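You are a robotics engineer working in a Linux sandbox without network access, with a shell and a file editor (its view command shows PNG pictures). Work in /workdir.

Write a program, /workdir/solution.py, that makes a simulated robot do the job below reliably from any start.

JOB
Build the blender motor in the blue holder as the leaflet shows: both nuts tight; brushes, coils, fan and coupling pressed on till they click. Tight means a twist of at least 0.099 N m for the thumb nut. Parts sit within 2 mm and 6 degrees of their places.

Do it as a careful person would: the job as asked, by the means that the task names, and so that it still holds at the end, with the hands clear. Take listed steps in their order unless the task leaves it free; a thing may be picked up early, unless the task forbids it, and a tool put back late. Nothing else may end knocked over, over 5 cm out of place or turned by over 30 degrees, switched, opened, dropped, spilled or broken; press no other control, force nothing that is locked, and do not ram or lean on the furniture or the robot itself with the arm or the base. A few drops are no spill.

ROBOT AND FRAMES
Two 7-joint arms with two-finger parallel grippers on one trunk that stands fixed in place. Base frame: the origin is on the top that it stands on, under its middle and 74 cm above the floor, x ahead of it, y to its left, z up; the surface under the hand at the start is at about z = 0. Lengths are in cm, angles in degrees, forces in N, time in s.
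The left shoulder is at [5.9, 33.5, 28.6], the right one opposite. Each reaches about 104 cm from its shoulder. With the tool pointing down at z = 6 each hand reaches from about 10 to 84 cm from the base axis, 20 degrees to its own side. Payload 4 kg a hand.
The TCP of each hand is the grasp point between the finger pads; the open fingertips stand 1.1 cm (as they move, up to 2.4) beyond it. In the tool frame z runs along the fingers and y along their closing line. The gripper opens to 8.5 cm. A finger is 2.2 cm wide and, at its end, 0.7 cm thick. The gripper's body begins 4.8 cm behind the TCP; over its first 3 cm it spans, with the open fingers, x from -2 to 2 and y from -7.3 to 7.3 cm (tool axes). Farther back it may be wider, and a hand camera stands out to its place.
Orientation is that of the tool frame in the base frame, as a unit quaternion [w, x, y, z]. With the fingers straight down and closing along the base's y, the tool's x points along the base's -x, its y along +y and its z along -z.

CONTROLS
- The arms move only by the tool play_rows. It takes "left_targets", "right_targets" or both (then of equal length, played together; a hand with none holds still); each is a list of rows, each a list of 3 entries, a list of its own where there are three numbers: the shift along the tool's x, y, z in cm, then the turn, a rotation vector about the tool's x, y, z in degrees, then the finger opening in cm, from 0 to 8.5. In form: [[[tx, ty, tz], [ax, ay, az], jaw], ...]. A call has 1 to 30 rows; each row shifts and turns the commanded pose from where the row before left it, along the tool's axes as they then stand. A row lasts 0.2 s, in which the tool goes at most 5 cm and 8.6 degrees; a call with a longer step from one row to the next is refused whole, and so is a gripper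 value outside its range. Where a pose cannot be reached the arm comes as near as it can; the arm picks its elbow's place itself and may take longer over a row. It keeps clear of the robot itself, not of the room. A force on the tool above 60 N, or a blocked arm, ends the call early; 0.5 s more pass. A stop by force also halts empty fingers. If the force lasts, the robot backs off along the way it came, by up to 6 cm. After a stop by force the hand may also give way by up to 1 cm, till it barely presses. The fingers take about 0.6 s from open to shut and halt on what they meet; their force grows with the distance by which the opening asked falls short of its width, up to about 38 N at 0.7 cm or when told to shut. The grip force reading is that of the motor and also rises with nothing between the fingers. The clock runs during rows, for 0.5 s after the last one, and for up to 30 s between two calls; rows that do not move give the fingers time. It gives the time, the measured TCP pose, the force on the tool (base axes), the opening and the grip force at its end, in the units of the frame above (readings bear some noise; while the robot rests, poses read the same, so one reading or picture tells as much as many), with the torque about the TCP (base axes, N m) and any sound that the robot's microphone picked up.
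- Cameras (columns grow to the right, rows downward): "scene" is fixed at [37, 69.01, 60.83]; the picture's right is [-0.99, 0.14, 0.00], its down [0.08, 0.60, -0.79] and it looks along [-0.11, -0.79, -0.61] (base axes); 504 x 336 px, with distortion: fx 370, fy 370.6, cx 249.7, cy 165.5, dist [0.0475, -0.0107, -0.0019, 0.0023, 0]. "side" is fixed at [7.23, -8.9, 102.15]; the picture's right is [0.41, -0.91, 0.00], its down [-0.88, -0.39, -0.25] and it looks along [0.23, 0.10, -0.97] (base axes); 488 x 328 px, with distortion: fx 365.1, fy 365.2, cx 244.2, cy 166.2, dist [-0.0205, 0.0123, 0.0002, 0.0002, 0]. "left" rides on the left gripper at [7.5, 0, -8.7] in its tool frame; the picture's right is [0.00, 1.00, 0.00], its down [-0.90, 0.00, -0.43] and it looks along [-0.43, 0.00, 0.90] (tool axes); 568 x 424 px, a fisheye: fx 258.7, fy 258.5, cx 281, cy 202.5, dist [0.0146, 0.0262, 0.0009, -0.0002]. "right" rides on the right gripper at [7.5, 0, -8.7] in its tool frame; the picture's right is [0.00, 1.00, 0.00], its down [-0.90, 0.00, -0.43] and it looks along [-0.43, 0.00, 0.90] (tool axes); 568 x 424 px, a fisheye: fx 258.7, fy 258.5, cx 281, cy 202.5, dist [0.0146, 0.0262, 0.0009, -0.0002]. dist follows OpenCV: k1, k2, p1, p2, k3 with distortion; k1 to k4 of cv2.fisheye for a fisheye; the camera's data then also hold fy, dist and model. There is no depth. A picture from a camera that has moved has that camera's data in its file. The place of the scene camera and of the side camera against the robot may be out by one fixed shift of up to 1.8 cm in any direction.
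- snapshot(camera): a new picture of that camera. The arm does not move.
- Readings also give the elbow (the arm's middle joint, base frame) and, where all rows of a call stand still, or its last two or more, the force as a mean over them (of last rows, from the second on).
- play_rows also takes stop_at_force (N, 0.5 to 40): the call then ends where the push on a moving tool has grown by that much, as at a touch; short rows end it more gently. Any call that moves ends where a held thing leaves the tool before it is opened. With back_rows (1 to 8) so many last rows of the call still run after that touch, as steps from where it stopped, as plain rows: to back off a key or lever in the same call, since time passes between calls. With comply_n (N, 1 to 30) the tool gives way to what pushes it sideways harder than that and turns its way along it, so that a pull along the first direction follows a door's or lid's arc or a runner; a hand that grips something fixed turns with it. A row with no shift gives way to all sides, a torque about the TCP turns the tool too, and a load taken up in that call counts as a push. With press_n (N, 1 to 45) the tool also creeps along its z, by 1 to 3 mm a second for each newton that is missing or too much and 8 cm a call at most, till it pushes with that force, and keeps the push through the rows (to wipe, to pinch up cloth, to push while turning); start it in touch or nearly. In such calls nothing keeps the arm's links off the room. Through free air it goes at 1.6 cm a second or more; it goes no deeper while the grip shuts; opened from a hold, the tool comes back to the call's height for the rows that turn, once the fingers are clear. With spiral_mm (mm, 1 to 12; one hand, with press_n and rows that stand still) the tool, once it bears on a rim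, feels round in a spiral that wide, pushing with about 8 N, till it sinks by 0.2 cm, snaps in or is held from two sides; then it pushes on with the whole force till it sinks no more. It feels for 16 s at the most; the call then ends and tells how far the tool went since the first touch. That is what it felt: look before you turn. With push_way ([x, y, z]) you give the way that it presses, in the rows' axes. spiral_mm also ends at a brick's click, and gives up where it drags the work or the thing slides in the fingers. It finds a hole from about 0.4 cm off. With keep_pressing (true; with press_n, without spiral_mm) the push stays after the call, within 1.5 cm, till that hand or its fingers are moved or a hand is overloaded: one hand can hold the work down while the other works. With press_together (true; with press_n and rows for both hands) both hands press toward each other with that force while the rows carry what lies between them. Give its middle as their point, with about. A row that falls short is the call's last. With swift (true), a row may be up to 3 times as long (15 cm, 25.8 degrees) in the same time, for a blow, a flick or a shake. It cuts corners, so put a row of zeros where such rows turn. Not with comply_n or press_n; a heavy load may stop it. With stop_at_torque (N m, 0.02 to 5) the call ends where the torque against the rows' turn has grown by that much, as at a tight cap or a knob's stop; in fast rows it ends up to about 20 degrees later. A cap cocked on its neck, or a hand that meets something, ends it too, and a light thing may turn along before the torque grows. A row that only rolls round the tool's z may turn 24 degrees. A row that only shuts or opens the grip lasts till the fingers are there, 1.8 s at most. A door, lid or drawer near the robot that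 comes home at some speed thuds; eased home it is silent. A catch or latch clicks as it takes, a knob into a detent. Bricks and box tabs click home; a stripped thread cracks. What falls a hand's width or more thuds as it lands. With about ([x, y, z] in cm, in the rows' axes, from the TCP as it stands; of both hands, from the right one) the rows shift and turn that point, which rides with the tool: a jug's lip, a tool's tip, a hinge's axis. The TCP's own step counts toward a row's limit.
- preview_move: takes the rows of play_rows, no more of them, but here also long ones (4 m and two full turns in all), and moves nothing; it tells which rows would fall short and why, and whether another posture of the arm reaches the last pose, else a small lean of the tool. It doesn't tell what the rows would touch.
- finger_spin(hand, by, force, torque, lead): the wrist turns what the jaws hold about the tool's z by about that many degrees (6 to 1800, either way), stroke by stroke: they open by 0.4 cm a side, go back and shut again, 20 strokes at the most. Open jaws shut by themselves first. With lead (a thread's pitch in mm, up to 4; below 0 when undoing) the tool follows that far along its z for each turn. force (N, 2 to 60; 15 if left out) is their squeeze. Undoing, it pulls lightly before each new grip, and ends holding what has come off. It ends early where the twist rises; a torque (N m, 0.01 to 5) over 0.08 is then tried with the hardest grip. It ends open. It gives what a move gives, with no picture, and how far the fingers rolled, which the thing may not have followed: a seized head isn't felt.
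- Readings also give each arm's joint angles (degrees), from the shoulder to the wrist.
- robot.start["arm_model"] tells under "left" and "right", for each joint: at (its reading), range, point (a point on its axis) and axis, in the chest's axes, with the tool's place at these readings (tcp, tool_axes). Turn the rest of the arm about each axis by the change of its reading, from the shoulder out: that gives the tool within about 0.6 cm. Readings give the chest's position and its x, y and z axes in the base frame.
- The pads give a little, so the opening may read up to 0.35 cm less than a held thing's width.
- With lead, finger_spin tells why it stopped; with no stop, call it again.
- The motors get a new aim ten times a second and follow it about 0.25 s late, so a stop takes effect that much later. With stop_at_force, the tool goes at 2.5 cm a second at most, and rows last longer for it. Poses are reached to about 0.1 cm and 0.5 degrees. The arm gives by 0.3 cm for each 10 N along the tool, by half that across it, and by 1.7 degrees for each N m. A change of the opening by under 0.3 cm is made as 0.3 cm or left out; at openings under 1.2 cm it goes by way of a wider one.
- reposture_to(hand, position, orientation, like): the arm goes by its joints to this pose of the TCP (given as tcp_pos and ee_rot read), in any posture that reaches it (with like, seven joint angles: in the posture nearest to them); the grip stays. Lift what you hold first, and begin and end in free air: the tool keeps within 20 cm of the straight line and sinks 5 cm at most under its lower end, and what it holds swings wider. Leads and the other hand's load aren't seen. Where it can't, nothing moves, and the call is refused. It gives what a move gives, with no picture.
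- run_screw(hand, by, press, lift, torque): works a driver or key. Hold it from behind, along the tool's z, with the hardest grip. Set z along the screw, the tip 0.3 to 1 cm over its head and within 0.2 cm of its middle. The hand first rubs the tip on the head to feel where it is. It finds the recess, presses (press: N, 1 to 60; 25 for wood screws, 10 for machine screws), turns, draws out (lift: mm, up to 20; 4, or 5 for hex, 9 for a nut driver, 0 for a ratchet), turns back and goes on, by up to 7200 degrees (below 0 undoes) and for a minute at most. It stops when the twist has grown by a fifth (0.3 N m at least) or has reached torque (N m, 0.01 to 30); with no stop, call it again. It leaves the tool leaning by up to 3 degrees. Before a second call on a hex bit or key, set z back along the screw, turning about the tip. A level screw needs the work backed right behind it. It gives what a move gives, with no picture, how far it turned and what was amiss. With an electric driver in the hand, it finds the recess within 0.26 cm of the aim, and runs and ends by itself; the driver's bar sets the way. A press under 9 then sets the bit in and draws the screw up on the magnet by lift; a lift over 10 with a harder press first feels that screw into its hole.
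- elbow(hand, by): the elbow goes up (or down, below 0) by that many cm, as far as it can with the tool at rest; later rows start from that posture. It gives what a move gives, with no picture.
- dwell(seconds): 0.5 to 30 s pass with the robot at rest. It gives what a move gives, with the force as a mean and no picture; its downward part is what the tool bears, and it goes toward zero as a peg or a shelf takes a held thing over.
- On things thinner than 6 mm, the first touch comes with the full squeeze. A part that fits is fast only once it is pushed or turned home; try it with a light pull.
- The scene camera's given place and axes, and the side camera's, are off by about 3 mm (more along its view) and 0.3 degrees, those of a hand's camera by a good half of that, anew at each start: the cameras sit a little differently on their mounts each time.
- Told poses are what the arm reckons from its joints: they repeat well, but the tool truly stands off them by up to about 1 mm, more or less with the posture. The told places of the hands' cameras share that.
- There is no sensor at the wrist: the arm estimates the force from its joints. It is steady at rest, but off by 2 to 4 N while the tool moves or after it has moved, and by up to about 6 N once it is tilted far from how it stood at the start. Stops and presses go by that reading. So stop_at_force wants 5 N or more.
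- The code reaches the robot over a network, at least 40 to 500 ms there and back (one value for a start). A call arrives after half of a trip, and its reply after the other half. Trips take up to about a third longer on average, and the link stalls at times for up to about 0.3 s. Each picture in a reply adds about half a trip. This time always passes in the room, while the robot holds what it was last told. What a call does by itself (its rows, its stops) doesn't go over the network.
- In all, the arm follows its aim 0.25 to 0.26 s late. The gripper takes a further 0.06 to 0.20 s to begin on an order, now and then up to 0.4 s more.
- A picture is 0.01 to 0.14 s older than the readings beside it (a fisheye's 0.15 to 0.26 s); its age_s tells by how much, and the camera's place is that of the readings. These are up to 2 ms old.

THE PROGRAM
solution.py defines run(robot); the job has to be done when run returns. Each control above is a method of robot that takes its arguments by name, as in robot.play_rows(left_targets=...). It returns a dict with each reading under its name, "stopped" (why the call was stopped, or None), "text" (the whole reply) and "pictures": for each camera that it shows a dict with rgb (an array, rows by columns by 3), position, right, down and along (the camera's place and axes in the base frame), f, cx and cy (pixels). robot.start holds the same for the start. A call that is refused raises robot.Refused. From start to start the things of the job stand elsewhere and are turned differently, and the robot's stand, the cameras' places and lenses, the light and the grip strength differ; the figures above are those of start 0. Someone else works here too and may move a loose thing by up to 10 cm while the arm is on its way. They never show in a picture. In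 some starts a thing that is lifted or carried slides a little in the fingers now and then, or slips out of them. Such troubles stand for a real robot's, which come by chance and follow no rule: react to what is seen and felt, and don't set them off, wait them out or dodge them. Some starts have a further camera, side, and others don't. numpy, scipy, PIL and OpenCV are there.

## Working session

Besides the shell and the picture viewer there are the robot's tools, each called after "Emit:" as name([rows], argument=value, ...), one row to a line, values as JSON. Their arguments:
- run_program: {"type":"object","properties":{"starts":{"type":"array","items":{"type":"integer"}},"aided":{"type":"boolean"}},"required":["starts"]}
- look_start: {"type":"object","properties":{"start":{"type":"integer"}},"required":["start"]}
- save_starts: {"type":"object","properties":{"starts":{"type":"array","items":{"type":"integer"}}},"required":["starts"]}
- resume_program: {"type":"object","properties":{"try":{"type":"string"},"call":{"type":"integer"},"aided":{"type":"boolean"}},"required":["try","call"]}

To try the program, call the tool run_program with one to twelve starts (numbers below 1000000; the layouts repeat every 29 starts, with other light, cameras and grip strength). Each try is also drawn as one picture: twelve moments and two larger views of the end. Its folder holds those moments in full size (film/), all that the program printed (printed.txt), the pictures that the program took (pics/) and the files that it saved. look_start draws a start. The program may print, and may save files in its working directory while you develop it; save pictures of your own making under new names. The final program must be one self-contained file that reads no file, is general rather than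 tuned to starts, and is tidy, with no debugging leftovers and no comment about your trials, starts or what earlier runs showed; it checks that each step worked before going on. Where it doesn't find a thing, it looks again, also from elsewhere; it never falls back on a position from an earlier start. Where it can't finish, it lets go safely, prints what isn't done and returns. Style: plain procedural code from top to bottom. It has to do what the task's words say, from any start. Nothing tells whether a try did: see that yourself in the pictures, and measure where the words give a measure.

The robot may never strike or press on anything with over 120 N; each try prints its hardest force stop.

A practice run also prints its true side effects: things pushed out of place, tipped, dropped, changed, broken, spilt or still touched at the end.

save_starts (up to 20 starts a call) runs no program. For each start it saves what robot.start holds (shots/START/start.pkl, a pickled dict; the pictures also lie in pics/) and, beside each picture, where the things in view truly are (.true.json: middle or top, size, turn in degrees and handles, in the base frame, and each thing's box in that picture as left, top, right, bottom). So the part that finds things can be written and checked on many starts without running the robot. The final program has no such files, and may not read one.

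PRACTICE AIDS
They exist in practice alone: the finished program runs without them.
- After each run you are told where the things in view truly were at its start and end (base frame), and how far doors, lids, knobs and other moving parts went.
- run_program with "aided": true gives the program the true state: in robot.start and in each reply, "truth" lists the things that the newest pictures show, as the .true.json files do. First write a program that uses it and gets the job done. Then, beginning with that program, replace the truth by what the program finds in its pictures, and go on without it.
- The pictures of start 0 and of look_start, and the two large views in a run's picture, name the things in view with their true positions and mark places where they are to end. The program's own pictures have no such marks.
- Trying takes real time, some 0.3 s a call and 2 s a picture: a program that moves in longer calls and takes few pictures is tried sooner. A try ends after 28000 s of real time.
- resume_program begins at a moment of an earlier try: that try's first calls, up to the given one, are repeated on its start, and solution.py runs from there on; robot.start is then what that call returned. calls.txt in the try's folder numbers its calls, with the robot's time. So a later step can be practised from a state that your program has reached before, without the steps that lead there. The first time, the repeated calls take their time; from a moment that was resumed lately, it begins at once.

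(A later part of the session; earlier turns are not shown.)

```bash
cd /workdir/dev; cat m5_arm.py m7_grasp.py
```

```text
# ---------------------------------------------------------------- the arms' geometry

HANDS = ('left', 'right')
OTHER = {'left': 'right', 'right': 'left'}
SIDE = {'left': 1, 'right': -1}
SIGNS = {'left': np.array([-1, 1, 1, 1, 1, 1, 1]), 'right': np.array([1, 1, -1, 1, -1, 1, -1])}
LOWEST, HIGHEST = np.array([-175, 2, -175, 2, -175, 2, -175]), np.array([175, 126, 175, 145, 175, 117, 175])
UPPER_ARM, FOREARM, HAND = 42.08, 31.44, 30.95
SWIVELS = np.arange(-65, 66, 10)
READY = np.array([0, 15, 0, 55, 0, 100, 0])         # the hand high over the bench
PARKED = np.array([-75, 15, 0, 55, 0, 100, 0])      # the same, turned aside
DOWN = turn(Y, 180)

# What the program knows:
#   robot, reading      the robot and its last reply
#   things              everything whose pose is known; the fixtures are also kept under their own names
#   lost, inspected     the parts that are not where they were, and the spots that have been looked at closely
#   errand, failed      the hand and pose last made for, and those where something went wrong
#   clicks              how many were heard since the last grip or push, or since a part popped out again
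#   aim, jaw            for each hand, the pose and the opening last asked for
#   mount, held         for each hand, its camera's pose on the tool and the part that it holds
world = {}


class Trouble(Exception):
    """Something did not work, but may at another try."""


class Stuck(Exception):
    """The job cannot go on."""


def shoulder(hand):
    return np.array([6, 33 * SIDE[hand], 28.58])


def euler_zyz(axes):
    return np.degrees([np.arctan2(axes[:, 1, 2], axes[:, 0, 2]), np.arccos(np.clip(axes[:, 2, 2], -1, 1)),
                       np.arctan2(axes[:, 2, 1], -axes[:, 2, 0])]).T


def postures(hand, pose):
    """Joint angles that reach the pose, one set for each swivel of the elbow. Shoulder and wrist always bend the same way."""
    to_wrist = pose[:3, 3] - HAND * pose[:3, 2] - shoulder(hand)
    span, line = np.linalg.norm(to_wrist), unit(to_wrist)
    if not 25.3 < span < 72.6:
        return None
    up, swivels = unit(Z - line[2] * line), np.radians(SWIVELS)[:, None]
    along = (span ** 2 + UPPER_ARM ** 2 - FOREARM ** 2) / (2 * span)
    elbows = along * line + np.sqrt(UPPER_ARM ** 2 - along ** 2) * (np.cos(swivels) * up + np.sin(swivels) * np.cross(line, up))
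    upper, fore = unit(elbows), unit(to_wrist - elbows)
    hinge = unit(np.cross(upper, fore))
    first = euler_zyz(np.stack([np.cross(hinge, upper), hinge, upper], 2))
    last = euler_zyz(np.stack([np.cross(hinge, fore), hinge, fore], 1) @ pose[:3, :3] * [-1, -1, 1])
    return np.column_stack([first, np.degrees(np.arccos((upper * fore).sum(1))), last]) * SIGNS[hand]


def best_posture(hand, poses):
    """The strain of the easiest posture that passes through all the poses, and its joint angles at each; or infinity and None."""
    options = [postures(hand, pose) for pose in poses]
    if any(option is None for option in options):
        return np.inf, None
    options = np.array(options)
    margin = np.minimum(options - LOWEST, HIGHEST - options)
    strain = ((np.maximum(30 - margin, 0) / 20) ** 2).sum(2) + ((options[..., [0, 2, 4, 6]] / [170, 170, 140, 300]) ** 2).sum(2)
    strain = strain.max(0) + (SWIVELS / 50) ** 2
    strain[(margin.min((0, 2)) < 3) | (np.abs(np.diff(options, axis=0)) > 60).any((0, 2))] = np.inf
    return strain.min(), options[:, strain.argmin()] if strain.min() < np.inf else None


def arm_at(hand, joints):
    """The elbow, the wrist and the tool's pose at these joint angles."""
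    joints = joints * SIGNS[hand]
    upper = Rotation.from_euler('ZYZ', joints[:3], degrees=True).as_matrix()
    fore = upper @ turn(Y, joints[3])[:3, :3]
    axes = fore @ Rotation.from_euler('ZYZ', joints[4:], degrees=True).as_matrix() * [-1, -1, 1]
    elbow = shoulder(hand) + UPPER_ARM * upper[:, 2]
    wrist = elbow + FOREARM * fore[:, 2]
    return elbow, wrist, frame(wrist + HAND * axes[:, 2], axes)


# ---------------------------------------------------------------- keeping clear

def new_thing(kind, pose):
    return {'kind': kind, 'shape': SHAPES[kind], 'pose': pose}


def hand_at(pose, width):
    return {'shape': gripper(round(width, 1)), 'pose': pose @ GRIPPER_AXES}


def standing(*but):
    """The things that are not in a hand."""
    left_out = list(but) + list(world['held'].values())
    return [thing for thing in world['things'] if not any(thing is other for other in left_out)]


def loose(*but):
    """The parts that are neither in a hand nor in the motor."""
    return [thing for thing in standing(*but) if thing['kind'] in GRIPS and 'place' not in thing]


def forget(part):
    """Notes that a part is no longer where it was."""
    log('forget', part['kind'], middle(part))  #dbg
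    world['things'] = [thing for thing in world['things'] if thing is not part]
    world['lost'].append(part)
    world['inspected'] = [spot for spot in world['inspected'] if np.linalg.norm(spot - middle(part)) > 3]


def gap_to(thing, points):
    """Signed distance of base-frame points from a thing."""
    return gap(thing['shape'], apply(inverse(thing['pose']), points))


def lowest(body):
    return (body['shape']['skin'] @ body['pose'][2, :3]).min() + body['pose'][2, 3]


def separation(one, other):
    return gap_to(other, apply(one['pose'], one['shape']['skin'])).min()


def clearance(body, things, enough=1.5):
    """How far a body is from the bench and the things, as far as that is under enough."""
    least = min(enough, lowest(body))
    for thing in things:
        if gap_to(body, middle(thing)) < thing['shape']['reach'] + least:
            for one, other in ((body, thing), (thing, body)):
                points = apply(inverse(other['pose']) @ one['pose'], one['shape']['skin'])
                points = points[(np.abs(points - other['shape']['middle']) < other['shape']['half'] + max(least, 0)).all(1)]
                least = gap(other['shape'], points).min(initial=least)
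        if least < -0.3:
            break
    return least


def arm_clearance(hand, joints):
    """How far the arm is from the bench, from what stands on it and from the other arm, once that is parked."""
    elbow, wrist, pose = arm_at(hand, joints)
    upper = np.linspace(shoulder(hand), elbow, 12)[2:] - 1.5 * Z
    points = np.concatenate([upper, np.linspace(elbow, wrist, 8), np.linspace(wrist, apply(pose, -18 * Z), 4)])
    gaps = [gap_to(thing, points[len(upper):] if thing['kind'] == 'trunk' else points).min()
            for thing in standing() if thing['kind'] in BULKY]
    other = np.linspace(shoulder(OTHER[hand]), arm_at(OTHER[hand], PARKED)[0], 12)
    return min(gaps + [points[:, 2].min() - 3, np.linalg.norm(points[:, None] - other, axis=2).min() - 6]) - 5


def carried_clearance(hand, pose, enough):
    """The clearance of the hand and its load at a pose."""
    least, load = clearance(hand_at(pose, opening(hand)), standing(), enough), world['held'][hand]
    return least if load is None else clearance({'shape': load['shape'], 'pose': pose @ load['in hand']}, standing(), least)


# ---------------------------------------------------------------- moving

def tool(hand):
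    reading = world['reading']
    return frame(reading[hand + '_tcp_pos'], Rotation.from_quat(np.roll(reading[hand + '_ee_rot'], -1)).as_matrix())


def opening(hand):
    return min(max(world['reading'][hand + '_gripper_width'], 0.0), 8.5)


def act(control, **arguments):
    """Calls one of the robot's controls, and keeps track of what the hands hold."""
    reply = world['reading'] = getattr(world['robot'], control)(**arguments)
    log_act(control, arguments, reply)  #dbg
    sounds = str(reply.get('heard'))
    world['clicks'] = 0 if 'pop' in sounds else world['clicks'] + sounds.count('snap') + sounds.count('click')
    for hand, load in world['held'].items():
        if load is not None:
            load['pose'] = tool(hand) @ load['in hand']
            if opening(hand) < load['width'] - 0.55:
                world['held'][hand], world['aim'][hand] = None, tool(hand)
                forget(load)
                set_jaw(hand, load['wide'])
                raise Trouble('the %s slipped out' % load['kind'])
    return reply


def play(hand, steps, **options):
    """Plays rows of shift and turn with the opening last asked for."""
    rows = [[list(map(float, move)), list(map(float, spin)), float(world['jaw'][hand])] for move, spin in steps]
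    return act('play_rows', **{hand + '_targets': rows}, **options)


def still(count):
    return [((0, 0, 0), (0, 0, 0))] * count


def set_jaw(hand, width):
    world['jaw'][hand] = min(width, 8.5)
    play(hand, still(2))


def glide(hand, goal, step=2.5, **options):
    """Moves the tool to goal in a straight line. Returns whether it got there without a stop."""
    start, touching = world['aim'][hand], 'leant' in world['reading']['text']
    way, spin = goal[:3, 3] - start[:3, 3], rotation_between(start, goal)
    count = int(max(np.linalg.norm(way) / step, np.linalg.norm(spin) / 7)) + 1
    steps = [(way @ (start @ turn(spin, k / count))[:3, :3] / count, spin / count) for k in range(count)] + still(1)
    stopped = any(play(hand, steps[first:first + 30], **options)['stopped'] for first in range(0, len(steps), 30))
    arrived = not stopped and distance(tool(hand), goal) < 0.5 and np.linalg.norm(rotation_between(tool(hand), goal)) < 3
    world['aim'][hand] = goal if arrived else tool(hand)
    if 'leant' in world['reading']['text'] and not touching:
        glide(hand, start)
        raise Trouble('the %s arm touched something' % hand)
    return arrived


def swing(hand, joints, goal):
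    """Takes the arm straight to the joint angles of a goal, in stages. Returns whether it got there."""
    start = np.array(world['reading'][hand + '_joint angles'])
    stages = np.linspace(start, joints, int(np.abs(joints - start).max() / 50) + 2)[1:]
    for like, pose in zip(stages, [arm_at(hand, stage)[2] for stage in stages[:-1]] + [goal]):
        quaternion = np.roll(Rotation.from_matrix(pose[:3, :3]).as_quat(), 1).tolist()
        try:
            reply = act('reposture_to', hand=hand, position=pose[:3, 3].tolist(), orientation=quaternion, like=like.tolist())
        except world['robot'].Refused:
            log('refused', start, like, joints)  #dbg
            return False
        astray = reply['stopped'] or distance(tool(hand), pose) > 0.5
        world['aim'][hand] = tool(hand) if astray else pose
        if astray:
            return False
    return True


def raised(hand, pose, height, way=Z):
    """The pose lifted along a way to a height, and drawn toward the middle of the arm's range if it is out of reach there."""
    lifted = frame(way / way[2] * max(height - pose[2, 3], 0)) @ pose
    outward = (lifted[:3, 3] - HAND * lifted[:3, 2] - shoulder(hand)) * [1, 1, 0]
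    inward = unit(outward) * (1 if np.linalg.norm(outward) < 35 else -1)
    options = [frame(inward * amount) @ lifted for amount in range(0, 30, 2)]
    return min(options, key=lambda option: min(best_posture(hand, [option])[0], 99) + 0.3 * distance(option, lifted))


def line_is_clear(hand, start, goal, margin, at_first):
    """Whether the hand and its load keep a margin along a line. It may grow to that from a smaller one."""
    way, count = goal[:3, 3] - start[:3, 3], int(distance(start, goal) / 0.7)
    return all(carried_clearance(hand, frame(way * k / count) @ start, margin + 0.1) > min(margin, at_first + 0.04 * k)
               for k in range(1, count + 1))


def way_up(hand, pose, height):
    """A pose at a height to which the hand has a clear, straight way from this pose, or None."""
    for at_first in (0.2, carried_clearance(hand, pose, 0.3) - 0.2):
        for way in (Z, Z - 2 * pose[:3, 2], Z + 0.6 * X, Z + 0.6 * Y, Z - 0.6 * Y, Z - 0.6 * X):
            lifted = raised(hand, pose, height, way)
            if line_is_clear(hand, pose, lifted, 0.2, at_first):
                return lifted
    return None


def draw_back(hand, way, least):
    """Moves the tool along a way, by least or more, till the hand and its load are well clear of everything."""
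    poses = [frame(way * length) @ world['aim'][hand] for length in np.arange(least, 14)]
    goal, at_first = poses[0], clearance(hand_at(world['aim'][hand], opening(hand)), standing(), 0)
    for pose in poses:
        if clearance(hand_at(pose, opening(hand)), standing()) < at_first - 0.2:
            break
        if carried_clearance(hand, pose, 0.7) > 0.6:
            goal = pose
            break
    if not glide(hand, goal, 1.5):
        log('draw_back short', (goal - tool(hand))[:3, 3])  #dbg
        glide(hand, goal, 1.5)


def swing_is_clear(hand, start, goal):
    """Whether the arm can go straight from one set of joint angles to another with room to spare."""
    return all(arm_clearance(hand, joints) > 1 and carried_clearance(hand, arm_at(hand, joints)[2], 2.5) > 2
               for joints in np.linspace(start, goal, int(np.abs(goal - start).max() / 4) + 3))


def cross_bench(hand, poses):
    """Takes the tool over everything to the first pose, in a posture that also suits the others."""
    for height in (0, 9, 14, 20, 28, 36, 44, 52):
        here, there = way_up(hand, world['aim'][hand], height), way_up(hand, poses[0], height)
        if here is None or there is None:
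            continue
        now, nearby = np.array(world['reading'][hand + '_joint angles']), postures(hand, here)
        if nearby is not None and height:
            now = nearby[np.abs(nearby - now).max(1).argmin()]
        _, joints = best_posture(hand, [there] + poses)
        if joints is None:
            _, joints = best_posture(hand, [there])
        if joints is not None and swing_is_clear(hand, now, joints[0]):
            if distance(here, world['aim'][hand]) > 0.1:
                glide(hand, here, 4.0)
            if swing(hand, joints[0], there) and (distance(there, poses[0]) < 0.1 or glide(hand, poses[0], 4.0)):
                return
    raise Trouble('the %s hand found no way' % hand)


def parked(hand):
    return distance(tool(hand), arm_at(hand, PARKED)[2]) < 3


def park(hand):
    if not parked(hand):
        cross_bench(hand, [arm_at(hand, READY)[2]])
        swing(hand, PARKED, arm_at(hand, PARKED)[2])


def travel(hand, poses):
    """Gets the other arm out of the way and takes this one's tool to the first pose."""
    world['errand'] = hand, poses[-1]
    park(OTHER[hand])
    if parked(hand):
        swing(hand, READY, arm_at(hand, READY)[2])
    cross_bench(hand, poses)


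# ---------------------------------------------------------------- looking

def look(hand):
    """A view from the hand's camera."""
    reply = world['robot'].snapshot(camera=hand)
    LAST_TRUTH[0] = reply.get('truth', [])  #dbg
    picture = reply['pictures'][hand]
    view = {'image': picture['rgb'].astype(np.float32) / 255, 'pose': tool(hand) @ world['mount'][hand],
            'focal': np.array([picture['f'], picture['fy']]), 'centre': np.array([picture['cx'], picture['cy']]),
            'dist': picture['dist'], 'tool': tool(hand), 'opening': opening(hand), 'hand': [hand_at(tool(hand), opening(hand))]}
    view['unblocked'] = unblocked(view, [thing for thing in standing() if thing['kind'] == 'leaflet'])
    log_view(hand, view)  #dbg
    return view


def calibrate(hand, views):
    """Finds from the finger pads in its pictures how far the camera sits off its told place, and puts the views right."""
    offsets = []
    for view in views:
        told, bare = view['tool'] @ inverse(GRIPPER_AXES), {**view, 'hand': []}
        trials = [fit(pads(view['opening']), frame(depth * view['pose'][:3, 2]) @ told, [bare], [0.14] * 3 + [0] * 3, reach=12)
                  for depth in (-0.3, 0, 0.3)]
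        seen, _ = max(trials, key=lambda trial: trial[1])
        offsets.append((told - seen)[:3, 3] @ view['tool'][:3, :3])
        log('calibrate', hand, offsets[-1], _)  #dbg
    world['mount'][hand] = frame(np.median(offsets, 0)) @ world['mount'][hand]
    for view in views:
        view['pose'] = view['tool'] @ world['mount'][hand]
# ---------------------------------------------------------------- choosing a grip
# A grip is the frame between two faces of a part, with y along the closing line; the width there; and half the faces' size.

def across(width, breadth, bottom, top, yaw=0):
    return turn(Z, yaw) @ shift(z=(bottom + top) / 2), width, breadth, (top - bottom) / 2


def end_to_end(length, radius, x=0.0):
    return shift(x, 0, length / 2) @ turn(X, 90), length, radius, radius


# A part's first grip is the one to fit it with.
GRIPS = {
    'bearing': [across(2.1, 0, 0, 0.75), end_to_end(0.75, 0.7)],
    'long spacer': [across(1.14, 0, 0, 2.0), end_to_end(2.0, 0.4)],
    'short spacer': [across(1.12, 0, 0, 1.0), end_to_end(1.0, 0.4)],
    'stator': [across(4.7, 1.0, 1.4, 3.4), across(5.6, 0, 1.4, 3.4, 90)],
    'rotor': [across(0.8, 0, 7.9, 9.85), across(2.86, 0, 2.4, 5.1)],
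    'plate': [across(5.63, 0, 0, 0.4, 9), across(5.63, 0, 0, 0.4, 99)],      # on two of its rim's facets
    'brush': [across(1.2, 0.7, 0.5, 1.58, 90), across(1.68, 0.4, 0.7, 1.5), end_to_end(1.58, 0.25)],
    'bridge': [across(5.6, 0.7, 1.4, 1.9), across(5.76, 0, 0.4, 1.9, 90), end_to_end(1.9, 0.5, STUD)],
    'nut': [across(1.32, 0, 0.3, 1.4), end_to_end(1.4, 0.3)],
    'coil': [across(1.2, 0, 0.5, 2.08), end_to_end(2.08, 0.18)],
    'fan': [across(4.4, 0, 0, 1.0)],
    'coupling': [across(2.0, 0, 0, 1.05), end_to_end(1.83, 0.6)],
}
# The sides from which the fingers may come, as turns round the closing line.
TILTS = sorted({wrap(90 * quarter + sign * tilt) for quarter, sign, tilt in product(range(4), (1, -1), (0, 12, 22, 30, 38, 45))})
OFFSETS = (0, -0.2, 0.2, -0.45, 0.45, -0.75, 0.75)      # of the fingers from the middle of the faces
PLAY = 0.9          # by how much the fingers stand wider than a part that they go round
DROPS = (0, 0.35, 0.7)      # how high over the mat a part is let go where the fingertips would touch first
BACK_OFF = 6.0      # how far from a part the hand begins its approach


def twins(kind):
    """The turns that leave a part looking the same."""
    return np.array([turn(Z, yaw) for yaw in range(0, 360, 180 if kind in TWO_FOLD else 30 if kind == 'fan' else 15)])


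@lru_cache(None)
def holds(kind, number, tilt, offset):
    """The tool's poses in the part's frame, from a deep bite to a shallow one, each with the share of the faces it covers."""
    centre, width, breadth, height = GRIPS[kind][number]
    sideways, up = np.meshgrid(np.linspace(-breadth, breadth, 5), np.linspace(-height, height, 15))
    points = apply(inverse(turn(Y, tilt) @ DOWN), np.column_stack([sideways.ravel(), 0 * up.ravel(), up.ravel()]))[:, [0, 2, 1]]
    options = []
    for bite in np.arange(min(points[:, 1].max(), 1.2) + 0.36, -0.8, -0.12):
        pad = np.array(box(1.1, 1.75, -1, 1, DARK, offset, bite - 1.75, radius=0.5))
        covered = np.clip(-prism_depths(pad, points) / 0.25, 0, 1).mean()
        hold = centre @ turn(Y, tilt) @ DOWN @ shift(offset, 0, bite - fingertips(width))
        if covered > 0.25 and gap_to(hand_at(hold, width + 0.3), SHAPES[kind]['skin']).min() > 0:
            options.append((hold, covered))
    return options


def approach(pose):
    return [pose @ shift(z=-BACK_OFF), pose]


def hand_fits(pose, widths, things):
    """Whether the fingers can get to this pose at the wider opening, and close there to the narrower one."""
    checks = ((0, widths[0]), (0, widths[1] + 0.2), (1, widths[1] + 0.2), (2.5, widths[1]), (BACK_OFF, widths[1]))
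    return all(clearance(hand_at(pose @ shift(z=-back), width), things, 0.11) > 0.1 for back, width in checks)


def reachable(places, hold, most_lean):
    """Of a part's places, those where the tool, at this hold, points down and closes most nearly level; and how far it leans."""
    slopes = (places @ hold)[:, 2, :3]
    leans = np.degrees(np.arccos(np.clip(-slopes[:, 2], -1, 1)))
    usable = (leans < most_lean) & (np.abs(slopes[:, 1]) < 0.6)
    usable &= np.abs(slopes[:, 1]) < np.abs(slopes[usable, 1]).min(initial=1) + 0.1
    return places[usable], leans[usable].min(initial=np.inf)


def failures(hand, pose):
    """How often something has gone wrong when the hand made for about this pose."""
    return sum(hand == who and distance(pose, where) < 3 and np.linalg.norm(rotation_between(pose, where)) < 20
               for who, where in world['failed'])


def best_stance(hand, places, options, widths, things, bound):
    """Of the places of a part, the cheapest for the hand to hold it at: its cost, the place and the deepest hold that fits."""
    stances = [best_posture(hand, approach(place @ options[0][0])) for place in places]
    best = bound, None, None
    for index in np.argsort([strain for strain, _ in stances]):
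        (strain, joints), place = stances[index], places[index]
        strain += 4 * failures(hand, place @ options[0][0])
        if (strain + 4 * (1 - options[0][1]) < best[0] and min(arm_clearance(hand, angles) for angles in joints) > 1
                and hand_fits(place @ options[-1][0], widths, things)):
            depth = next(depth for depth, (hold, _) in enumerate(options) if hand_fits(place @ hold, widths, things))
            best = min(best, (strain + 4 * (1 - options[depth][1]), place, depth), key=lambda stance: stance[0])
    return best


def plan_move(part, goals, numbers, most_lean=61, spare=PLAY, skews=(0,)):
    """The best way to take the part from where it lies to one of the goals with one of the grips, or None.

    A skew is a turn that the closing fingers give to the part.
    """
    kind, things, centre, ways = part['kind'], standing(part), frame(middle(part)), []
    poses = np.concatenate([centre @ turn(Z, skew) @ inverse(centre) @ part['pose'] @ twins(kind) for skew in skews])
    if kind in EITHER_WAY_UP and part['pose'][2, 2] < 0.5:
        poses = np.concatenate([poses, poses @ frame(part['shape']['middle']) @ turn(X, 180) @ frame(-part['shape']['middle'])])
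    for number, tilt in product(numbers, TILTS) if len(goals) else ():
        direction, width = GRIPS[kind][number][0] @ turn(Y, tilt) @ DOWN, GRIPS[kind][number][1]
        starts, first_lean = reachable(poses, direction, 61)
        ends, last_lean = reachable(np.array(goals), direction, most_lean)
        for offset in OFFSETS if len(starts) and len(ends) else ():
            options = [(hold, covered) for hold, covered in holds(kind, number, tilt, offset)
                       if min(lowest(hand_at(places[0] @ hold, width)) for places in (starts, ends)) > 0.1]
            if options:
                ways.append((number + (first_lean + last_lean) / 12 + abs(offset), starts, ends, options, (width, width + spare)))
    best, plan = 30.0, None
    for (cost, starts, ends, options, widths), hand in product(sorted(ways, key=lambda way: way[0]), HANDS):
        least = 4 * (1 - options[0][1])
        if cost + 2 * least < best:
            first, start, depth = best_stance(hand, starts, options, widths, things, best - cost - least)
            if start is not None:
                second, goal, shallower = best_stance(hand, ends, options[depth:], widths, things, best - cost - first)
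                if goal is not None:
                    best = cost + first + second
                    plan = {'cost': best, 'hand': hand, 'twin': inverse(part['pose']) @ start, 'goal': goal,
                            'hold': options[depth + shallower][0], 'widths': widths}
                    plan['dbg'] = (best, widths[0], options[depth + shallower][1], spare)  #dbg
    log('plan', kind, plan and (plan['hand'], np.array(plan['dbg']), 'to', plan['goal'][:3, 3].round(0), plan['goal'][2, :3].round(1)))  #dbg
    return plan


def easy_to_turn(part, place, things):
    """Whether a part that lies at this place can be reached with the tool leaning halfway toward its top."""
    toward_top = heading(place[:3, 2] if abs(place[2, 2]) < 0.5 else place[:3, 0])
    pose = frame(apply(place, part['shape']['middle'])) @ turn(Z, toward_top) @ turn(Y, 52) @ DOWN @ shift(z=-3.8)
    stances = [(hand, *best_posture(hand, approach(pose))) for hand in HANDS]
    return (any(strain < 2 and arm_clearance(hand, joints[0]) > 3 for hand, strain, joints in stances)
            and all(clearance(hand_at(there, 3), things) > 0.4 for there in approach(pose)))


def room_round(spots, things):
    """How far spots are from the things; the bulky ones want a wider berth."""
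    return np.min([gap_to(thing, spots) - 4 * (thing['kind'] in BULKY) for thing in things], 0)


def free_places(part, attitude):
    """Poses in an attitude on the bare mat, with much room round them and near both the part and the holder."""
    spots, things = bench_grid(3, 1).reshape(-1, 3), standing(part)
    spots = spots[(np.abs(spots[:, :2] - [45, 0]) < [27, 40]).all(1)]
    room = room_round(spots, things)
    detour = sum(np.linalg.norm(spots - middle(thing), axis=1) for thing in (part, world['holder']))
    costs, places = np.where(room > part['shape']['reach'] + 2, 0.15 * detour - np.minimum(room, 8), np.inf), []
    resting = laid_down(part['kind'], attitude)
    while len(places) < 36 and costs.min() < np.inf:
        spot = spots[costs.argmin()]
        turned = [shift(*spot[:2]) @ turn(Z, yaw) @ resting for yaw in range(0, 360, 30)]
        places += [place for place in turned if attitude[2, 2] > 0.2 or easy_to_turn(part, place, things)]
        costs[np.linalg.norm(spots - spot, axis=1) < 10] = np.inf
    return places


def upright_places(part):
    """Where a part can be stood upright: the rotor in its stand, the others on the mat."""
    if part['kind'] == 'rotor':
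        return list(world['stand']['pose'] @ shift(*CONTENTS['stand'][0][1:]) @ twins('rotor'))
    return free_places(part, np.eye(4))


def plan_regrip(part):
    """A move after which the part is easier to fit: stood upright, else turned toward that, else taken to where there is room."""
    kind, up = part['kind'], part['pose'][2, :3]

    def best_plan(places, drops=DROPS, **options):
        plans = [(plan_move(part, [shift(z=drop) @ place for place in places], range(len(GRIPS[kind])), **options), drop)
                 for drop in drops]
        return min([(plan['cost'] + 5 * drop, drop, plan) for plan, drop in plans if plan], default=[None])[-1]

    plan = best_plan(upright_places(part), DROPS[:1] if kind in ('brush', 'coil', 'rotor', 'nut', 'long spacer') else DROPS)
    # The bridge and the fan cannot be laid on their sides: they are leant far enough to tip over the right way.
    for lean in (55, 65, 75) if kind in ('bridge', 'fan') else (90,):
        if plan is None and angle(up, Z) > lean + 15:
            axis = X if kind == 'bridge' else Y
            plan = best_plan(free_places(part, turn(axis, lean)) + free_places(part, turn(axis, -lean)))
    if plan is None:
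        attitudes = [attitude @ turn(Z, yaw) for attitude in ATTITUDES[kind] for yaw in (0, 180)]
        places = free_places(part, max(attitudes, key=lambda attitude: attitude[2, :3] @ up))
        plan = best_plan(places) or best_plan(places, DROPS[1:2], spare=0.4, skews=(0, 8, -8, 16, -16))
    return plan


def ways_out(part):
    """The free, level ways along which a part can be dragged, first those that lead to most room and toward the holder."""
    things, ways = standing(part), []
    for yaw in range(0, 360, 30):
        steps = np.arange(0.5, 2.5 * part['shape']['reach'], 0.5)[:, None] * turn(Z, yaw)[:3, 0]
        room = [clearance({**part, 'pose': frame(step + 0.25 * Z) @ part['pose']}, things, 0.1) for step in [0 * Z, *steps]]
        ways += [step for index, step in enumerate(steps) if index > 1 and min(room[:index + 2]) > room[0] - 0.1]
    radii = part['shape']['reach'] + np.arange(0, 2.1, 0.5)
    round_it = np.array([radius * turn(Z, yaw)[:3, 0] for radius, yaw in product(radii, range(0, 360, 15))])
    centre = np.append(middle(part)[:2], lowest(part) + 0.7)
    return sorted(ways, key=lambda way: 50 * np.mean(room_round(centre + way + round_it, things) < 0.3)
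                  + 0.3 * np.linalg.norm(centre + way - middle(world['holder'])))


def plan_drag(part, ways):
    """A hand, its pose with the closed fingertips just over a part, and the first of the ways that it can go; or None."""
    skin, things = apply(part['pose'], part['shape']['skin']), standing(part)
    top = np.append(middle(part)[:2], skin[np.linalg.norm((skin - middle(part))[:, :2], axis=1) < 1.4, 2].max())
    poses = [frame(top + 0.3 * Z) @ turn(Z, yaw) @ turn(Y, lean) @ DOWN @ shift(z=-fingertips(0) - lean / 100)
             for yaw, lean in product(range(0, 360, 30), (0, 20, -20, 40, -40))]
    for way in ways[:8]:
        options = [(hand, pose, *best_posture(hand, approach(pose) + [frame(way) @ pose]))
                   for hand, pose in product(HANDS, poses)]
        options.sort(key=lambda option: option[2] + 0.1 * angle(option[1][:3, 2], -Z) + 4 * failures(*option[:2]))
        for hand, pose, strain, joints in options:
            if (strain < np.inf and min(arm_clearance(hand, angles) for angles in joints) > 1
                    and all(hand_fits(frame(share * way - 0.3 * Z) @ pose, (0, 0), things) for share in (0, 0.5, 1))):
                log('plan drag', part['kind'], hand, way, pose[:3, 2], pose[:3, 0])  #dbg
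                return hand, pose, way
    return None
```

```bash
cd /workdir/dev; cat m4_fit.py m8_look.py d_log.py x_drop.py; cat lg.sh f.sh g.sh mk.sh fin.sh
```

```text
# ---------------------------------------------------------------- fitting a shape's edges to pictures

GAMMA = 2.2
SEEN = 0.38         # the share of a thing's edges that must match for it to count as seen
SURE = 0.56         # the same, where nothing else speaks for it


def middle(thing):
    return apply(thing['pose'], thing['shape']['middle'])


def hidden(points, eye, things):
    """Which points lie behind one of the things, seen from eye."""
    result = np.zeros(len(points), bool)
    ways, lengths = unit(eye - points), np.linalg.norm(eye - points, axis=1)
    for thing in things:
        if thing.get('kind') == 'backdrop':
            continue
        shape, offset, to_local = thing['shape'], middle(thing) - points, inverse(thing['pose'])
        along = np.maximum((offset * ways).sum(1), 0)
        index = np.flatnonzero(~result & (np.linalg.norm(offset - along[:, None] * ways, axis=1) < shape['reach']))
        gone, end = np.maximum(along - shape['reach'], 0.06), np.minimum(along + shape['reach'], lengths - 3)
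        while len(index):
            room = gap(shape, apply(to_local, points[index] + gone[index, None] * ways[index]))
            result[index] = room < -0.012
            gone[index] += np.maximum(room, np.minimum(0.06 + 0.15 * gone[index], 0.25))
            index = index[~result[index] & (gone[index] < end[index])]
    return result


def in_picture(view, points):
    pixels = project(view, points)
    height, width = view['image'].shape[:2]
    inside = (pixels > 4).all(-1) & (pixels < [width - 5, height - 5]).all(-1)
    return inside & (np.linalg.norm(pixels - view['centre'], axis=-1) < 1.05 * view['focal'][0])


def visible_edges(shape, pose, view, others):
    """The shape's edge points that the view shows."""
    eye = view['pose'][:3, 3]
    edges = shape['edges']
    facing = (unit(apply(inverse(pose), eye) - edges[:, :3]) * edges[:, 6:9]).sum(1)
    edges = edges[np.abs(facing) <= edges[:, 9]]
    points = apply(pose, edges[:, :3])
    keep = in_picture(view, points) & (np.abs((unit(eye - points) * (edges[:, 3:6] @ pose[:3, :3].T)).sum(1)) < 0.95)
    keep[keep] = ~hidden(points[keep], eye, [{'shape': shape, 'pose': pose}] + others + view['hand'])
    return edges[keep]


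def edge_profiles(view, points, tangents, reach):
    """Pixels and normals of edge points, and how steeply the picture changes across them, every half pixel."""
    pixels = project(view, points)
    along = unit(project(view, points + 0.02 * tangents) - pixels)
    normals = along[:, ::-1] * [1, -1]
    offsets = np.arange(-reach - 1, reach + 1.01, 0.5)[:, None, None] * normals[:, None, None]
    lines = pixels[:, None, None] + offsets + np.array([[-0.8], [0], [0.8]]) * along[:, None, None]
    light = (np.maximum(sample(view['image'], lines), 0) ** GAMMA).mean(2)
    steepness = np.linalg.norm(light[:, 2:] - light[:, :-2], axis=-1)
    return pixels, normals, steepness / (GAMMA * (light.mean((1, 2))[:, None] + 0.01) ** (1 - 1 / GAMMA))


def nearest_steps(profiles):
    """For each profile the offset in pixels of its likeliest step, and how clear that is."""
    before, here, after = profiles[:, :-2], profiles[:, 1:-1], profiles[:, 2:]
    offsets = (np.arange(here.shape[1]) - here.shape[1] // 2) / 2
    merit = np.where((here >= before) & (here > after), np.sqrt(here) * np.exp(-(offsets / offsets[-1]) ** 2), 0)
    pick = np.arange(len(profiles)), merit.argmax(1)
    bend = np.minimum(before[pick] - 2 * here[pick] + after[pick], -1e-6)
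    offsets = offsets[pick[1]] + np.clip(0.25 * (before[pick] - after[pick]) / bend, -0.25, 0.25)
    return offsets, (merit[pick] > 0) * here[pick] ** 2 / (here[pick] ** 2 + 0.025 ** 2)


def best_trial(slopes, profiles, slack):
    """Of many small moves, the one that puts most edge points on steps."""
    stride, centre = len(slopes) // 500 + 1, profiles.shape[1] // 2
    slopes, profiles = slopes[::stride], profiles[::stride]
    peaks = np.pad((profiles / (maximum_filter1d(profiles, 7) + 0.025)) ** 2, ((0, 0), (1, 1)))
    random, step = np.random.default_rng(0), np.zeros((1, 6))
    for spread in (1.3, 0.5, 0.2):
        trials = np.concatenate([step, np.repeat(step, 1500 // len(step), 0) + spread * slack * random.normal(size=(1500, 6))])
        columns = np.clip(np.rint(2 * trials @ slopes.T).astype(int) + centre + 1, 0, 2 * centre + 2)
        scores = peaks[np.arange(len(peaks)), columns].mean(1) - 0.004 * ((trials / slack) ** 2).sum(1)
        step = trials[np.argsort(-scores)[:10]]
    return step[0]


def fit(shape, pose, views, slack, others=(), reach=8, axes=np.eye(3)):
    """Moves the shape till its edges lie on those in the views. Returns the pose and the share of edges that match.

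    slack tells how far it is expected to be off, along the given axes and then round them; reach is the same in pixels.
    """
    slack = np.concatenate([slack[:3], np.radians(slack[3:])]) + 1e-5
    pivot, start, total = apply(pose, shape['middle']), pose, np.zeros(6)
    for stage, reach in enumerate((reach, 2, 1.5, 1.5)):
        if stage < 2:
            seen = [(view, visible_edges(shape, pose, view, list(others))) for view in views]
            seen = [(view, edges) for view, edges in seen if len(edges) > 8]
            if not seen:
                return start, 0.0
        slopes, profiles = [], []
        for view, edges in seen:
            points = apply(pose, edges[:, :3])
            pixels, normals, profile = edge_profiles(view, points, edges[:, 3:6] @ pose[:3, :3].T, reach)
            gradient = np.stack([((project(view, points + 1e-3 * axis) - pixels) * normals).sum(1) for axis in axes.T], 1) * 1e3
            slopes.append(np.hstack([gradient, np.cross((points - pivot) @ axes, gradient)]))
            profiles.append(profile)
        slopes, profiles = np.concatenate(slopes), np.concatenate(profiles)
        if stage == 0:
            step = best_trial(slopes, profiles, slack)
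        else:
            (offsets, clear), step = nearest_steps(profiles), np.zeros(6)
            for scale in reach * np.array([0.6, 0.4, 0.3, 0.3]):
                weighted = slopes.T * clear / (1 + ((offsets - slopes @ step) / scale) ** 2) ** 2
                step = np.linalg.solve(weighted @ slopes + np.diag(slack ** -2), weighted @ offsets - total / slack ** 2)
        total += step
        pose = frame(pivot + axes @ total[:3]) @ turn(axes @ total[3:], np.degrees(1)) @ frame(-pivot) @ start
    return pose, np.mean(clear * np.exp(-((offsets - slopes @ step) / 0.8) ** 2))


# ---------------------------------------------------------------- looking for things

# Two sets of stations from which to survey the bench: ahead, aside, height, and the tool's tilt and turn.
STATIONS = [[(20, 22, 36, 0, 0), (36, 14, 36, 0, 0), (54, 22, 36, 0, 0), (70, 14, 36, 25, 0)],
            [(20, 38, 34, 0, 90), (24, 12, 30, 0, 180), (44, 34, 32, 0, 90), (44, 4, 30, 0, 180),
             (64, 30, 32, 15, 90), (72, 6, 30, 30, 0)]]


def survey(stations):
    """Views of the whole bench, first the left hand's and then the right hand's."""
    views = []
    for hand in HANDS:
        set_jaw(hand, 8.5)
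        for ahead, aside, height, tilt, yaw in stations:
            with suppress(Trouble):
                travel(hand, [shift(ahead, aside * SIDE[hand], height) @ turn(Y, -tilt) @ turn(Z, 180 - yaw * SIDE[hand]) @ DOWN])
            views.append(look(hand))
    return views


def refit(thing, views, slack, reach=8):
    """Corrects a thing's pose if its edges show in the views. Returns whether they do."""
    pose, quality = fit(thing['shape'], thing['pose'], views, slack, standing(thing), reach)
    if quality < 0.52:
        farther, match = fit(thing['shape'], thing['pose'], views, 2.5 * np.array(slack), standing(thing), 2 * reach)
        log('   wider', thing['kind'], quality, match, (farther - pose)[:3, 3])  #dbg
        if match > max(quality + 0.08, 0.48):
            pose, quality = farther, match
    log('fit', thing['kind'], [v['id'] for v in views], pose[:3, 3], 'moved', (pose - thing['pose'])[:3, 3], rotation_between(thing['pose'], pose), 'q', quality)  #dbg
    if not shows(thing, pose, quality, views):
        return False
    thing['pose'] = pose
    for part in world['things'] if thing['kind'] == 'holder' else ():
        if 'place' in part:
            part['pose'] = pose @ part['place']
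    return True


def usual_slack(part):
    return [0.15, 0.15, 0, 0, 0, 4] if np.abs(part['pose'][2, :3]).max() > 0.999 else [0.15] * 3 + [3] * 3


def find_fixtures(views):
    """Finds the leaflet, the trays, the stand and the holder, and the parts that stand in them."""
    for kind in CONTENTS:
        pose, quality = find_fixture(kind, views)
        if quality < SEEN:
            views += survey(STATIONS[1])
            pose, quality = find_fixture(kind, views)
        if quality < 0.8 * SEEN:
            raise Stuck('the %s was not found' % kind)
        world[kind] = new_thing(kind, pose)
        world['things'].append(world[kind])
        if kind == 'leaflet':
            foot = pose @ inverse(LEANING)
            for view in views:
                view['unblocked'] = unblocked(view, [world[kind]])
            world['things'].append(new_thing('backdrop', frame(foot[:3, 3]) @ turn(Z, 90 * round(heading(foot[:3, 0]) / 90))))
    for kind, contents in CONTENTS.items():
        for name, *place in contents:
            part = new_thing(name, world[kind]['pose'] @ shift(*place))
            world['things' if refit(part, views, [0.35, 0.35, 0, 0, 0, 2 * (name in TWO_FOLD)], 6) else 'lost'].append(part)


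def vantage(spot, depths):
    """A hand, and three poses of it from which its camera sees a spot closely and from different sides."""
    options, things = [], standing()
    for hand, depth, yaw, tilt in product(HANDS, depths, range(0, 360, 30), (0, 20, -20, 35)):
        poses = [frame(spot) @ turn(Z, yaw) @ turn(Y, tilt) @ DOWN @ frame(-world['mount'][hand][:3, 3] - depth * np.array(way))
                 for way in ((-0.4, 0.5, 1), (0.15, 0, 1.1), (-0.4, -0.5, 1))]
        strain, joints = best_posture(hand, poses)
        options.append((strain + 0.4 * depth + 0.05 * abs(tilt), hand, poses, joints))
    best = 99, None, []
    for cost, hand, poses, joints in sorted(options, key=lambda option: option[0]):
        if cost >= best[0]:
            break
        cost += 4 * sum(hidden(spot[None] + 0.5 * Z, (pose @ world['mount'][hand])[:3, 3], things)[0] for pose in poses)
        if cost < best[0] and all(clearance(hand_at(pose, 8.5), things) > 1.2 and arm_clearance(hand, angles) > 1
                                  for pose, angles in zip(poses, joints)):
            best = cost, hand, poses
    log('vantage', spot, best[:2])  #dbg
    return best[1:]


def views_of(spot, depths=(15, 20, 26, 33)):
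    """Views of a spot from different sides, as far as a hand gets there."""
    (hand, poses), views = vantage(spot, depths), []
    for index in range(len(poses)):
        with suppress(Trouble):
            set_jaw(hand, 8.5)
            travel(hand, poses[index:])
            views.append(look(hand))
    for thing in standing():
        if thing['kind'] not in BULKY and 'place' not in thing and gap_to(thing, spot) < 3:
            refit(thing, views, [0.15, 0.15, 0, 0, 0, 0.5], 6)
    return views


def two_views(hand):
    """Views from a little to the side, if there is room, and from where the tool stands."""
    here, views = world['aim'][hand], []
    for back, side in product((0, 3, 6, 9), (4, -4)):
        behind, aside = here @ shift(z=-back), here @ shift(0, side, -back)
        if best_posture(hand, [here, aside])[0] < np.inf and line_is_clear(hand, behind, aside, 0.5, 0.5):
            way = [behind] if back else []
            for pose in way + [aside]:
                glide(hand, pose)
            views.append(look(hand))
            for pose in way + [here]:
                glide(hand, pose)
            break
    return views + [look(hand)]


def all_in_place(views, *but):
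    """Whether the loose parts that should show well in the views do. Those that don't are forgotten."""
    gone = []
    for part in loose(*but):
        skin = apply(part['pose'], part['shape']['skin'][::9])
        near = [view for view in views if distance(view['pose'], part['pose']) < 30 and in_picture(view, middle(part))
                and hidden(skin, view['pose'][:3, 3], standing(part) + view['hand']).mean() < 0.4]
        if near and not refit(part, near, usual_slack(part), 5):
            gone.append(part)
    for part in gone:
        forget(part)
    return not gone


def missing():
    """The kinds of which a part is not accounted for."""
    return list(Counter(step[0] for step in STEPS) - Counter(thing['kind'] for thing in world['things']))


def inspect(spot, views, guess=None):
    """Notes the missing part that close views show at a spot, if they show one."""
    log_inspect(missing(), spot, views)  #dbg
    part = recognise(missing(), spot, views, guess) if views else None
    log('inspect', spot, part and (part['kind'], middle(part), part['pose'][2, :3], np.array(part['dbg'])))  #dbg
    if part is not None:
        world['things'].append(part)


def follow_up(views, centre=0 * Z, radius=np.inf):
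    """Inspects the spots round a centre where the views show something like a missing part, but none twice."""
    for kind in missing() if views else ():
        for spot in [spot for spot in likely_spots(kind, views) if np.linalg.norm(spot - centre) < radius][:7]:
            if kind in missing() and all(np.linalg.norm((spot - other)[:2]) > 1.2 for other in world['inspected']):
                world['inspected'].append(spot)
                inspect(spot, views_of(spot))


def search_near():
    """Looks for each lost part where it was last seen, and round there."""
    while world['lost']:
        part = world['lost'].pop()
        spot = middle({**part, 'pose': part['goal']} if over_goal(part) else part)
        if not over_goal(part) and clearance(part, standing()) > 0.5:
            spot[2] = floor_height(spot, standing()) + 1
        if part['kind'] in missing():
            inspect(spot, views_of(spot), part)
        if part['kind'] in missing():
            follow_up(views_of(spot, (28, 33)), spot, 16)


def search_bench(kind):
    """Looks all over the bench for a missing part: first at new spots only, and then at all."""
    for _ in range(2):
        for stations in STATIONS:
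            follow_up(survey(stations))
            if kind not in missing():
                return
        world['inspected'] = []


import pickle, time, builtins
np.set_printoptions(precision=2, suppress=True, linewidth=200)
LOG = open('log.txt', 'w')
VIEWS = []
def log(*a): builtins.print(*[round(float(x), 3) if isinstance(x, (float, np.floating)) else x for x in a], file=LOG, flush=True)
CALLS = [0]
def log_act(control, arguments, reply):
    CALLS[0] += 1
    LAST_TRUTH[0] = reply.get('truth', [])
    hand = arguments.get('hand') or ('left' if 'left_targets' in arguments else 'right')
    extra = {k: (np.round(v, 2).tolist() if isinstance(v, (list, float)) else v) for k, v in arguments.items() if not k.endswith('_targets') and k not in ('hand', 'position', 'orientation', 'like')}
    rows = arguments.get(hand + '_targets', [])
    notes = [l for l in reply['text'].split('\n') if l and 'joints allow' not in l and not l.startswith('stops so far') and not any(l.startswith(k) for k in ('clock', 'left_', 'right_', 'chest'))]
    log('   .', CALLS[0], 't%.0f' % reply['clock'], control[:4], hand[0], len(rows), extra or '', np.array(reply[hand + '_tcp_pos']), 'F', np.round(reply[hand + '_ft_force'], 0), 'w', reply[hand + '_gripper_width'], reply[hand + '_finger_force'],
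        np.round(reply[hand + '_joint angles']).astype(int) if control == 'reposture_to' else '', reply['stopped'] or '', ' | '.join(notes))
def log_view(hand, view):
    CALLS[0] += 1
    view['id'] = len(VIEWS)
    VIEWS.append(view['id'])
    v = {k: view[k] for k in ('pose', 'focal', 'centre', 'dist', 'tool', 'id')}
    v['rgb'] = (view['image'] * 255).round().astype(np.uint8); v['opening'] = opening(hand); v['side'] = hand
    v['things'] = [(t['kind'], t['pose']) for t in world['things']]
    with open('views.pkl', 'ab') as f: pickle.dump(v, f)
    log('   . view', view['id'], hand)
def things_from_truth(T):
    names = {'wound stator': 'stator', 'wound rotor': 'rotor', 'brush plate': 'plate', 'bridge bracket': 'bridge', 'shaft bearing': 'bearing', 'long spacer': 'long spacer', 'short spacer': 'short spacer', 'thumb nut': 'nut', 'carbon brush': 'brush', 'choke coil': 'coil'}
    out = []
    for t in T:
        k = names[t['name']]
        pose = frame(t['centre']) @ turn(Z, t['yaw']) @ turn(Y, t['tilt']) @ frame(-SHAPES[k]['middle'])
        if t['tilt'] == 0: pose[2, 3] = t['foot_top_z'][0]
        out.append(new_thing(k, pose))
    return out


def save(kind, place):
    d = {k: v for k, v in world.items() if k not in ('robot', 'reading')}
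    shapes = [(t, t.pop('shape')) for t in world['things'] + world['lost']]
    pickle.dump((d, kind, place, len(VIEWS)), open('world%d.pkl' % CALLS[0], 'wb'))
    for t, shape in shapes: t['shape'] = shape


def restore(robot, fn):
    d, kind, place, _ = pickle.load(open(fn, 'rb'))
    world.update(d, robot=robot, reading=robot.start)
    for t in world['things'] + world['lost']: t['shape'] = SHAPES[t['kind']]
    CALLS[0] = int(fn.split('world')[-1][:-4])
    return kind, place


def log_inspect(kinds, spot, views):
    with open('inspect.pkl', 'ab') as f: pickle.dump((kinds, spot, [v['id'] for v in views], [(t['kind'], t['pose']) for t in standing()]), f)


def true_of(part, T):
    T = [t for t in T if part['kind'].split()[-1] in t['name']]
    return min(T, key=lambda t: np.linalg.norm(t['centre'] - middle(part))) if T else None


def log_truth(part):
    t = true_of(part, LAST_TRUTH[0])
    u = [u for u in LAST_TRUTH[0] if u['name'] == {'brush': 'brush plate', 'coil': 'bridge bracket'}.get(part['kind'], 'wound stator') and t and np.linalg.norm(np.subtract(u['centre'], t['centre'])[:2]) < 4]
    if t: log('truth', t['name'], 'off', t['centre'] - middle(part), 'tilt', t['tilt'], 'yaw', t['yaw'], 'z', t['foot_top_z'], *(('| host', np.subtract(t['centre'], u[0]['centre']) @ world['holder']['pose'][:3, :3], 'tilt', u[0]['tilt'], u[0]['foot_top_z']) if u else ()))


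def log_grip(hand, view, pose, quality):
    part, axes = world['held'][hand], view['tool'][:3, :3]
    old = view['tool'] @ part['in hand']; m = part['shape']['middle']
    wide, q = fit(part['shape'], old, [view], [0.25, 0.03, 0.25, 0.3, 4, 0.3], standing(), 12, axes)
    t = true_of(part, LAST_TRUTH[0])
    log('grip', part['kind'], view['id'], 'moved', (apply(pose, m) - apply(old, m)) @ axes, 'q', quality, '| wide', (apply(wide, m) - apply(old, m)) @ axes, (old[:3, :3] @ rotation_between(old, wide)) @ axes, 'q', q,
        *(('| true', (t['centre'] - apply(old, m)) @ axes, t['tilt']) if t else ()))


LAST_TRUTH = [[]]


def log_seat(part, views, place):
    name = {'brush': 'plate', 'coil': 'bridge'}.get(part['kind'])
    for seat in [t for t in world['things'] if t['kind'] == name and 'place' in t and place[2, 3] > 5]:
        H = world['holder']['pose']
        pose, q = fit(seat['shape'], seat['pose'], views, [0.08, 0.08, 0.01, 3 if name == 'plate' else 0.2, 0.2, 1], standing(seat), 6, H[:3, :3])
        spot = apply(inverse(seat['pose']) @ H, place[:3, 3] + 0.5 * Z)
        t = true_of(seat, LAST_TRUTH[0])
        log('seat', name, (apply(pose, spot) - apply(seat['pose'], spot)) @ H[:3, :3], (seat['pose'][:3, :3] @ rotation_between(seat['pose'], pose)) @ H[:3, :3], 'q', q, *(('true', (t['centre'] - middle(seat)) @ H[:3, :3], t['tilt']) if t else ()), 'tool x', views[-1]['tool'][:3, 0] @ H[:3, :3])


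# ---- recovery test: lets go of parts in the air on purpose
_take, _act, _build_step = take, act, build_step
DROP = {'left': None, 'armed': True, 'rng': None}
ODDS = {'long spacer': 0.25, 'short spacer': 0.25, 'nut': 0.3, 'brush': 0.15, 'coil': 0.15, 'bearing': 0.3}
def build_step(*a):
    if DROP['rng'] is None: DROP['rng'] = np.random.default_rng(int(world['robot'].start['pictures']['left']['rgb'].astype(np.int64).sum()))
    DROP['armed'] = True
    return _build_step(*a)
def take(part, plan):
    DROP['left'] = None
    _take(part, plan)
    if DROP['armed'] and DROP['rng'].random() < ODDS.get(part['kind'], 0.5):
        DROP['left'] = int(DROP['rng'].choice([1, 2, 2, 3, 3, 4, 5, 6]))
def act(control, **arguments):
    reply = _act(control, **arguments)
    held = [h for h in HANDS if world['held'][h] is not None]
    if held and DROP['left'] is not None:
        DROP['left'] -= 1
        if DROP['left'] == 0:
            DROP['left'], DROP['armed'], hand = None, False, held[0]
            part = world['held'][hand]
            log('DROP', part['kind'], middle(part))
            row = lambda w: [[0, 0, 0], [0, 0, 0], float(w)]
            return _act('play_rows', **{hand + '_targets': [row(part['width'] + 0.8)] * 4 + [row(0)] * 5}) and _act('play_rows', **{hand + '_targets': [row(0)] * 5})
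    return reply
#!/bin/bash
# lg.sh run width from-pattern lines
d=$(ls -d /workdir/runs/${1} /workdir/runs/${1}_* 2>/dev/null | head -1); grep -v '\. view' $d/log.txt | sed -n "/${3:-.}/,\$p" | awk '!/^   \./ || /TOUCH|stopped|spiral|heard/' | grep -v 'present?\|   ?\|calibrate' | sed 's/the commanded pose.*got//; s/the commanded pose is now the measured one//; s/stopped in row//; s/(\(left\|right\) hand)//; s/the force on the tool changed by as much as was asked/TOUCH/; s/array(//g; s/np.float64//; s/.push_way.: \[[^]]*\]//; s/  */ /g; s/\[ /[/g; s/ \]/]/g; s/-0\. /0 /g; s/0\. /0 /g' | head -${4:-60} | cut -c1-${2:-200}
#!/bin/bash
# f.sh run 'sed range' width
grep -v "\. view" ../runs/$1/log.txt | sed -n "$2" | grep -v "^   ?\|^vantage\|^outline\|wider\|^slid" | sed 's/stopped in row . (.* hand): the force on the tool changed.*/TOUCH/; s/stopped in row/STOP/; s/the commanded pose.*//; s/.push_way.: \[[^]]*\]//; s/array(//g; s/stop_at_force/saf/; s/  */ /g; s/\[ /[/g; s/ \]/]/g; s/ t[0-9]* / /; s/^ \. //' | cut -c1-${3:-120}
#!/bin/bash
# g.sh run pattern nth before after width
grep -v "\. view" ../runs/$1/log.txt > /tmp/g.txt; n=$(grep -n "$2" /tmp/g.txt | sed -n "${3}p" | cut -d: -f1); ./f.sh $1 "$((n-$4)),$((n+$5))p" ${6:-140}
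#!/bin/bash
# usage: mk.sh extra files...
cd /workdir/dev; cat m1_geom.py m2_shapes.py m3_parts.py m4_fit.py m5_arm.py $(ls m[6-9]_*.py 2>/dev/null) d_log.py "$@" > ../solution.py; python3 -m py_compile ../solution.py
#!/bin/bash
cd /workdir/dev; cat m[1-9]_*.py | grep -v '#dbg$' | python3 -c "import sys; print(sys.stdin.read().rstrip())" > /tmp/final.py; python3 -m py_compile /tmp/final.py && cp /tmp/final.py ../solution.py
```

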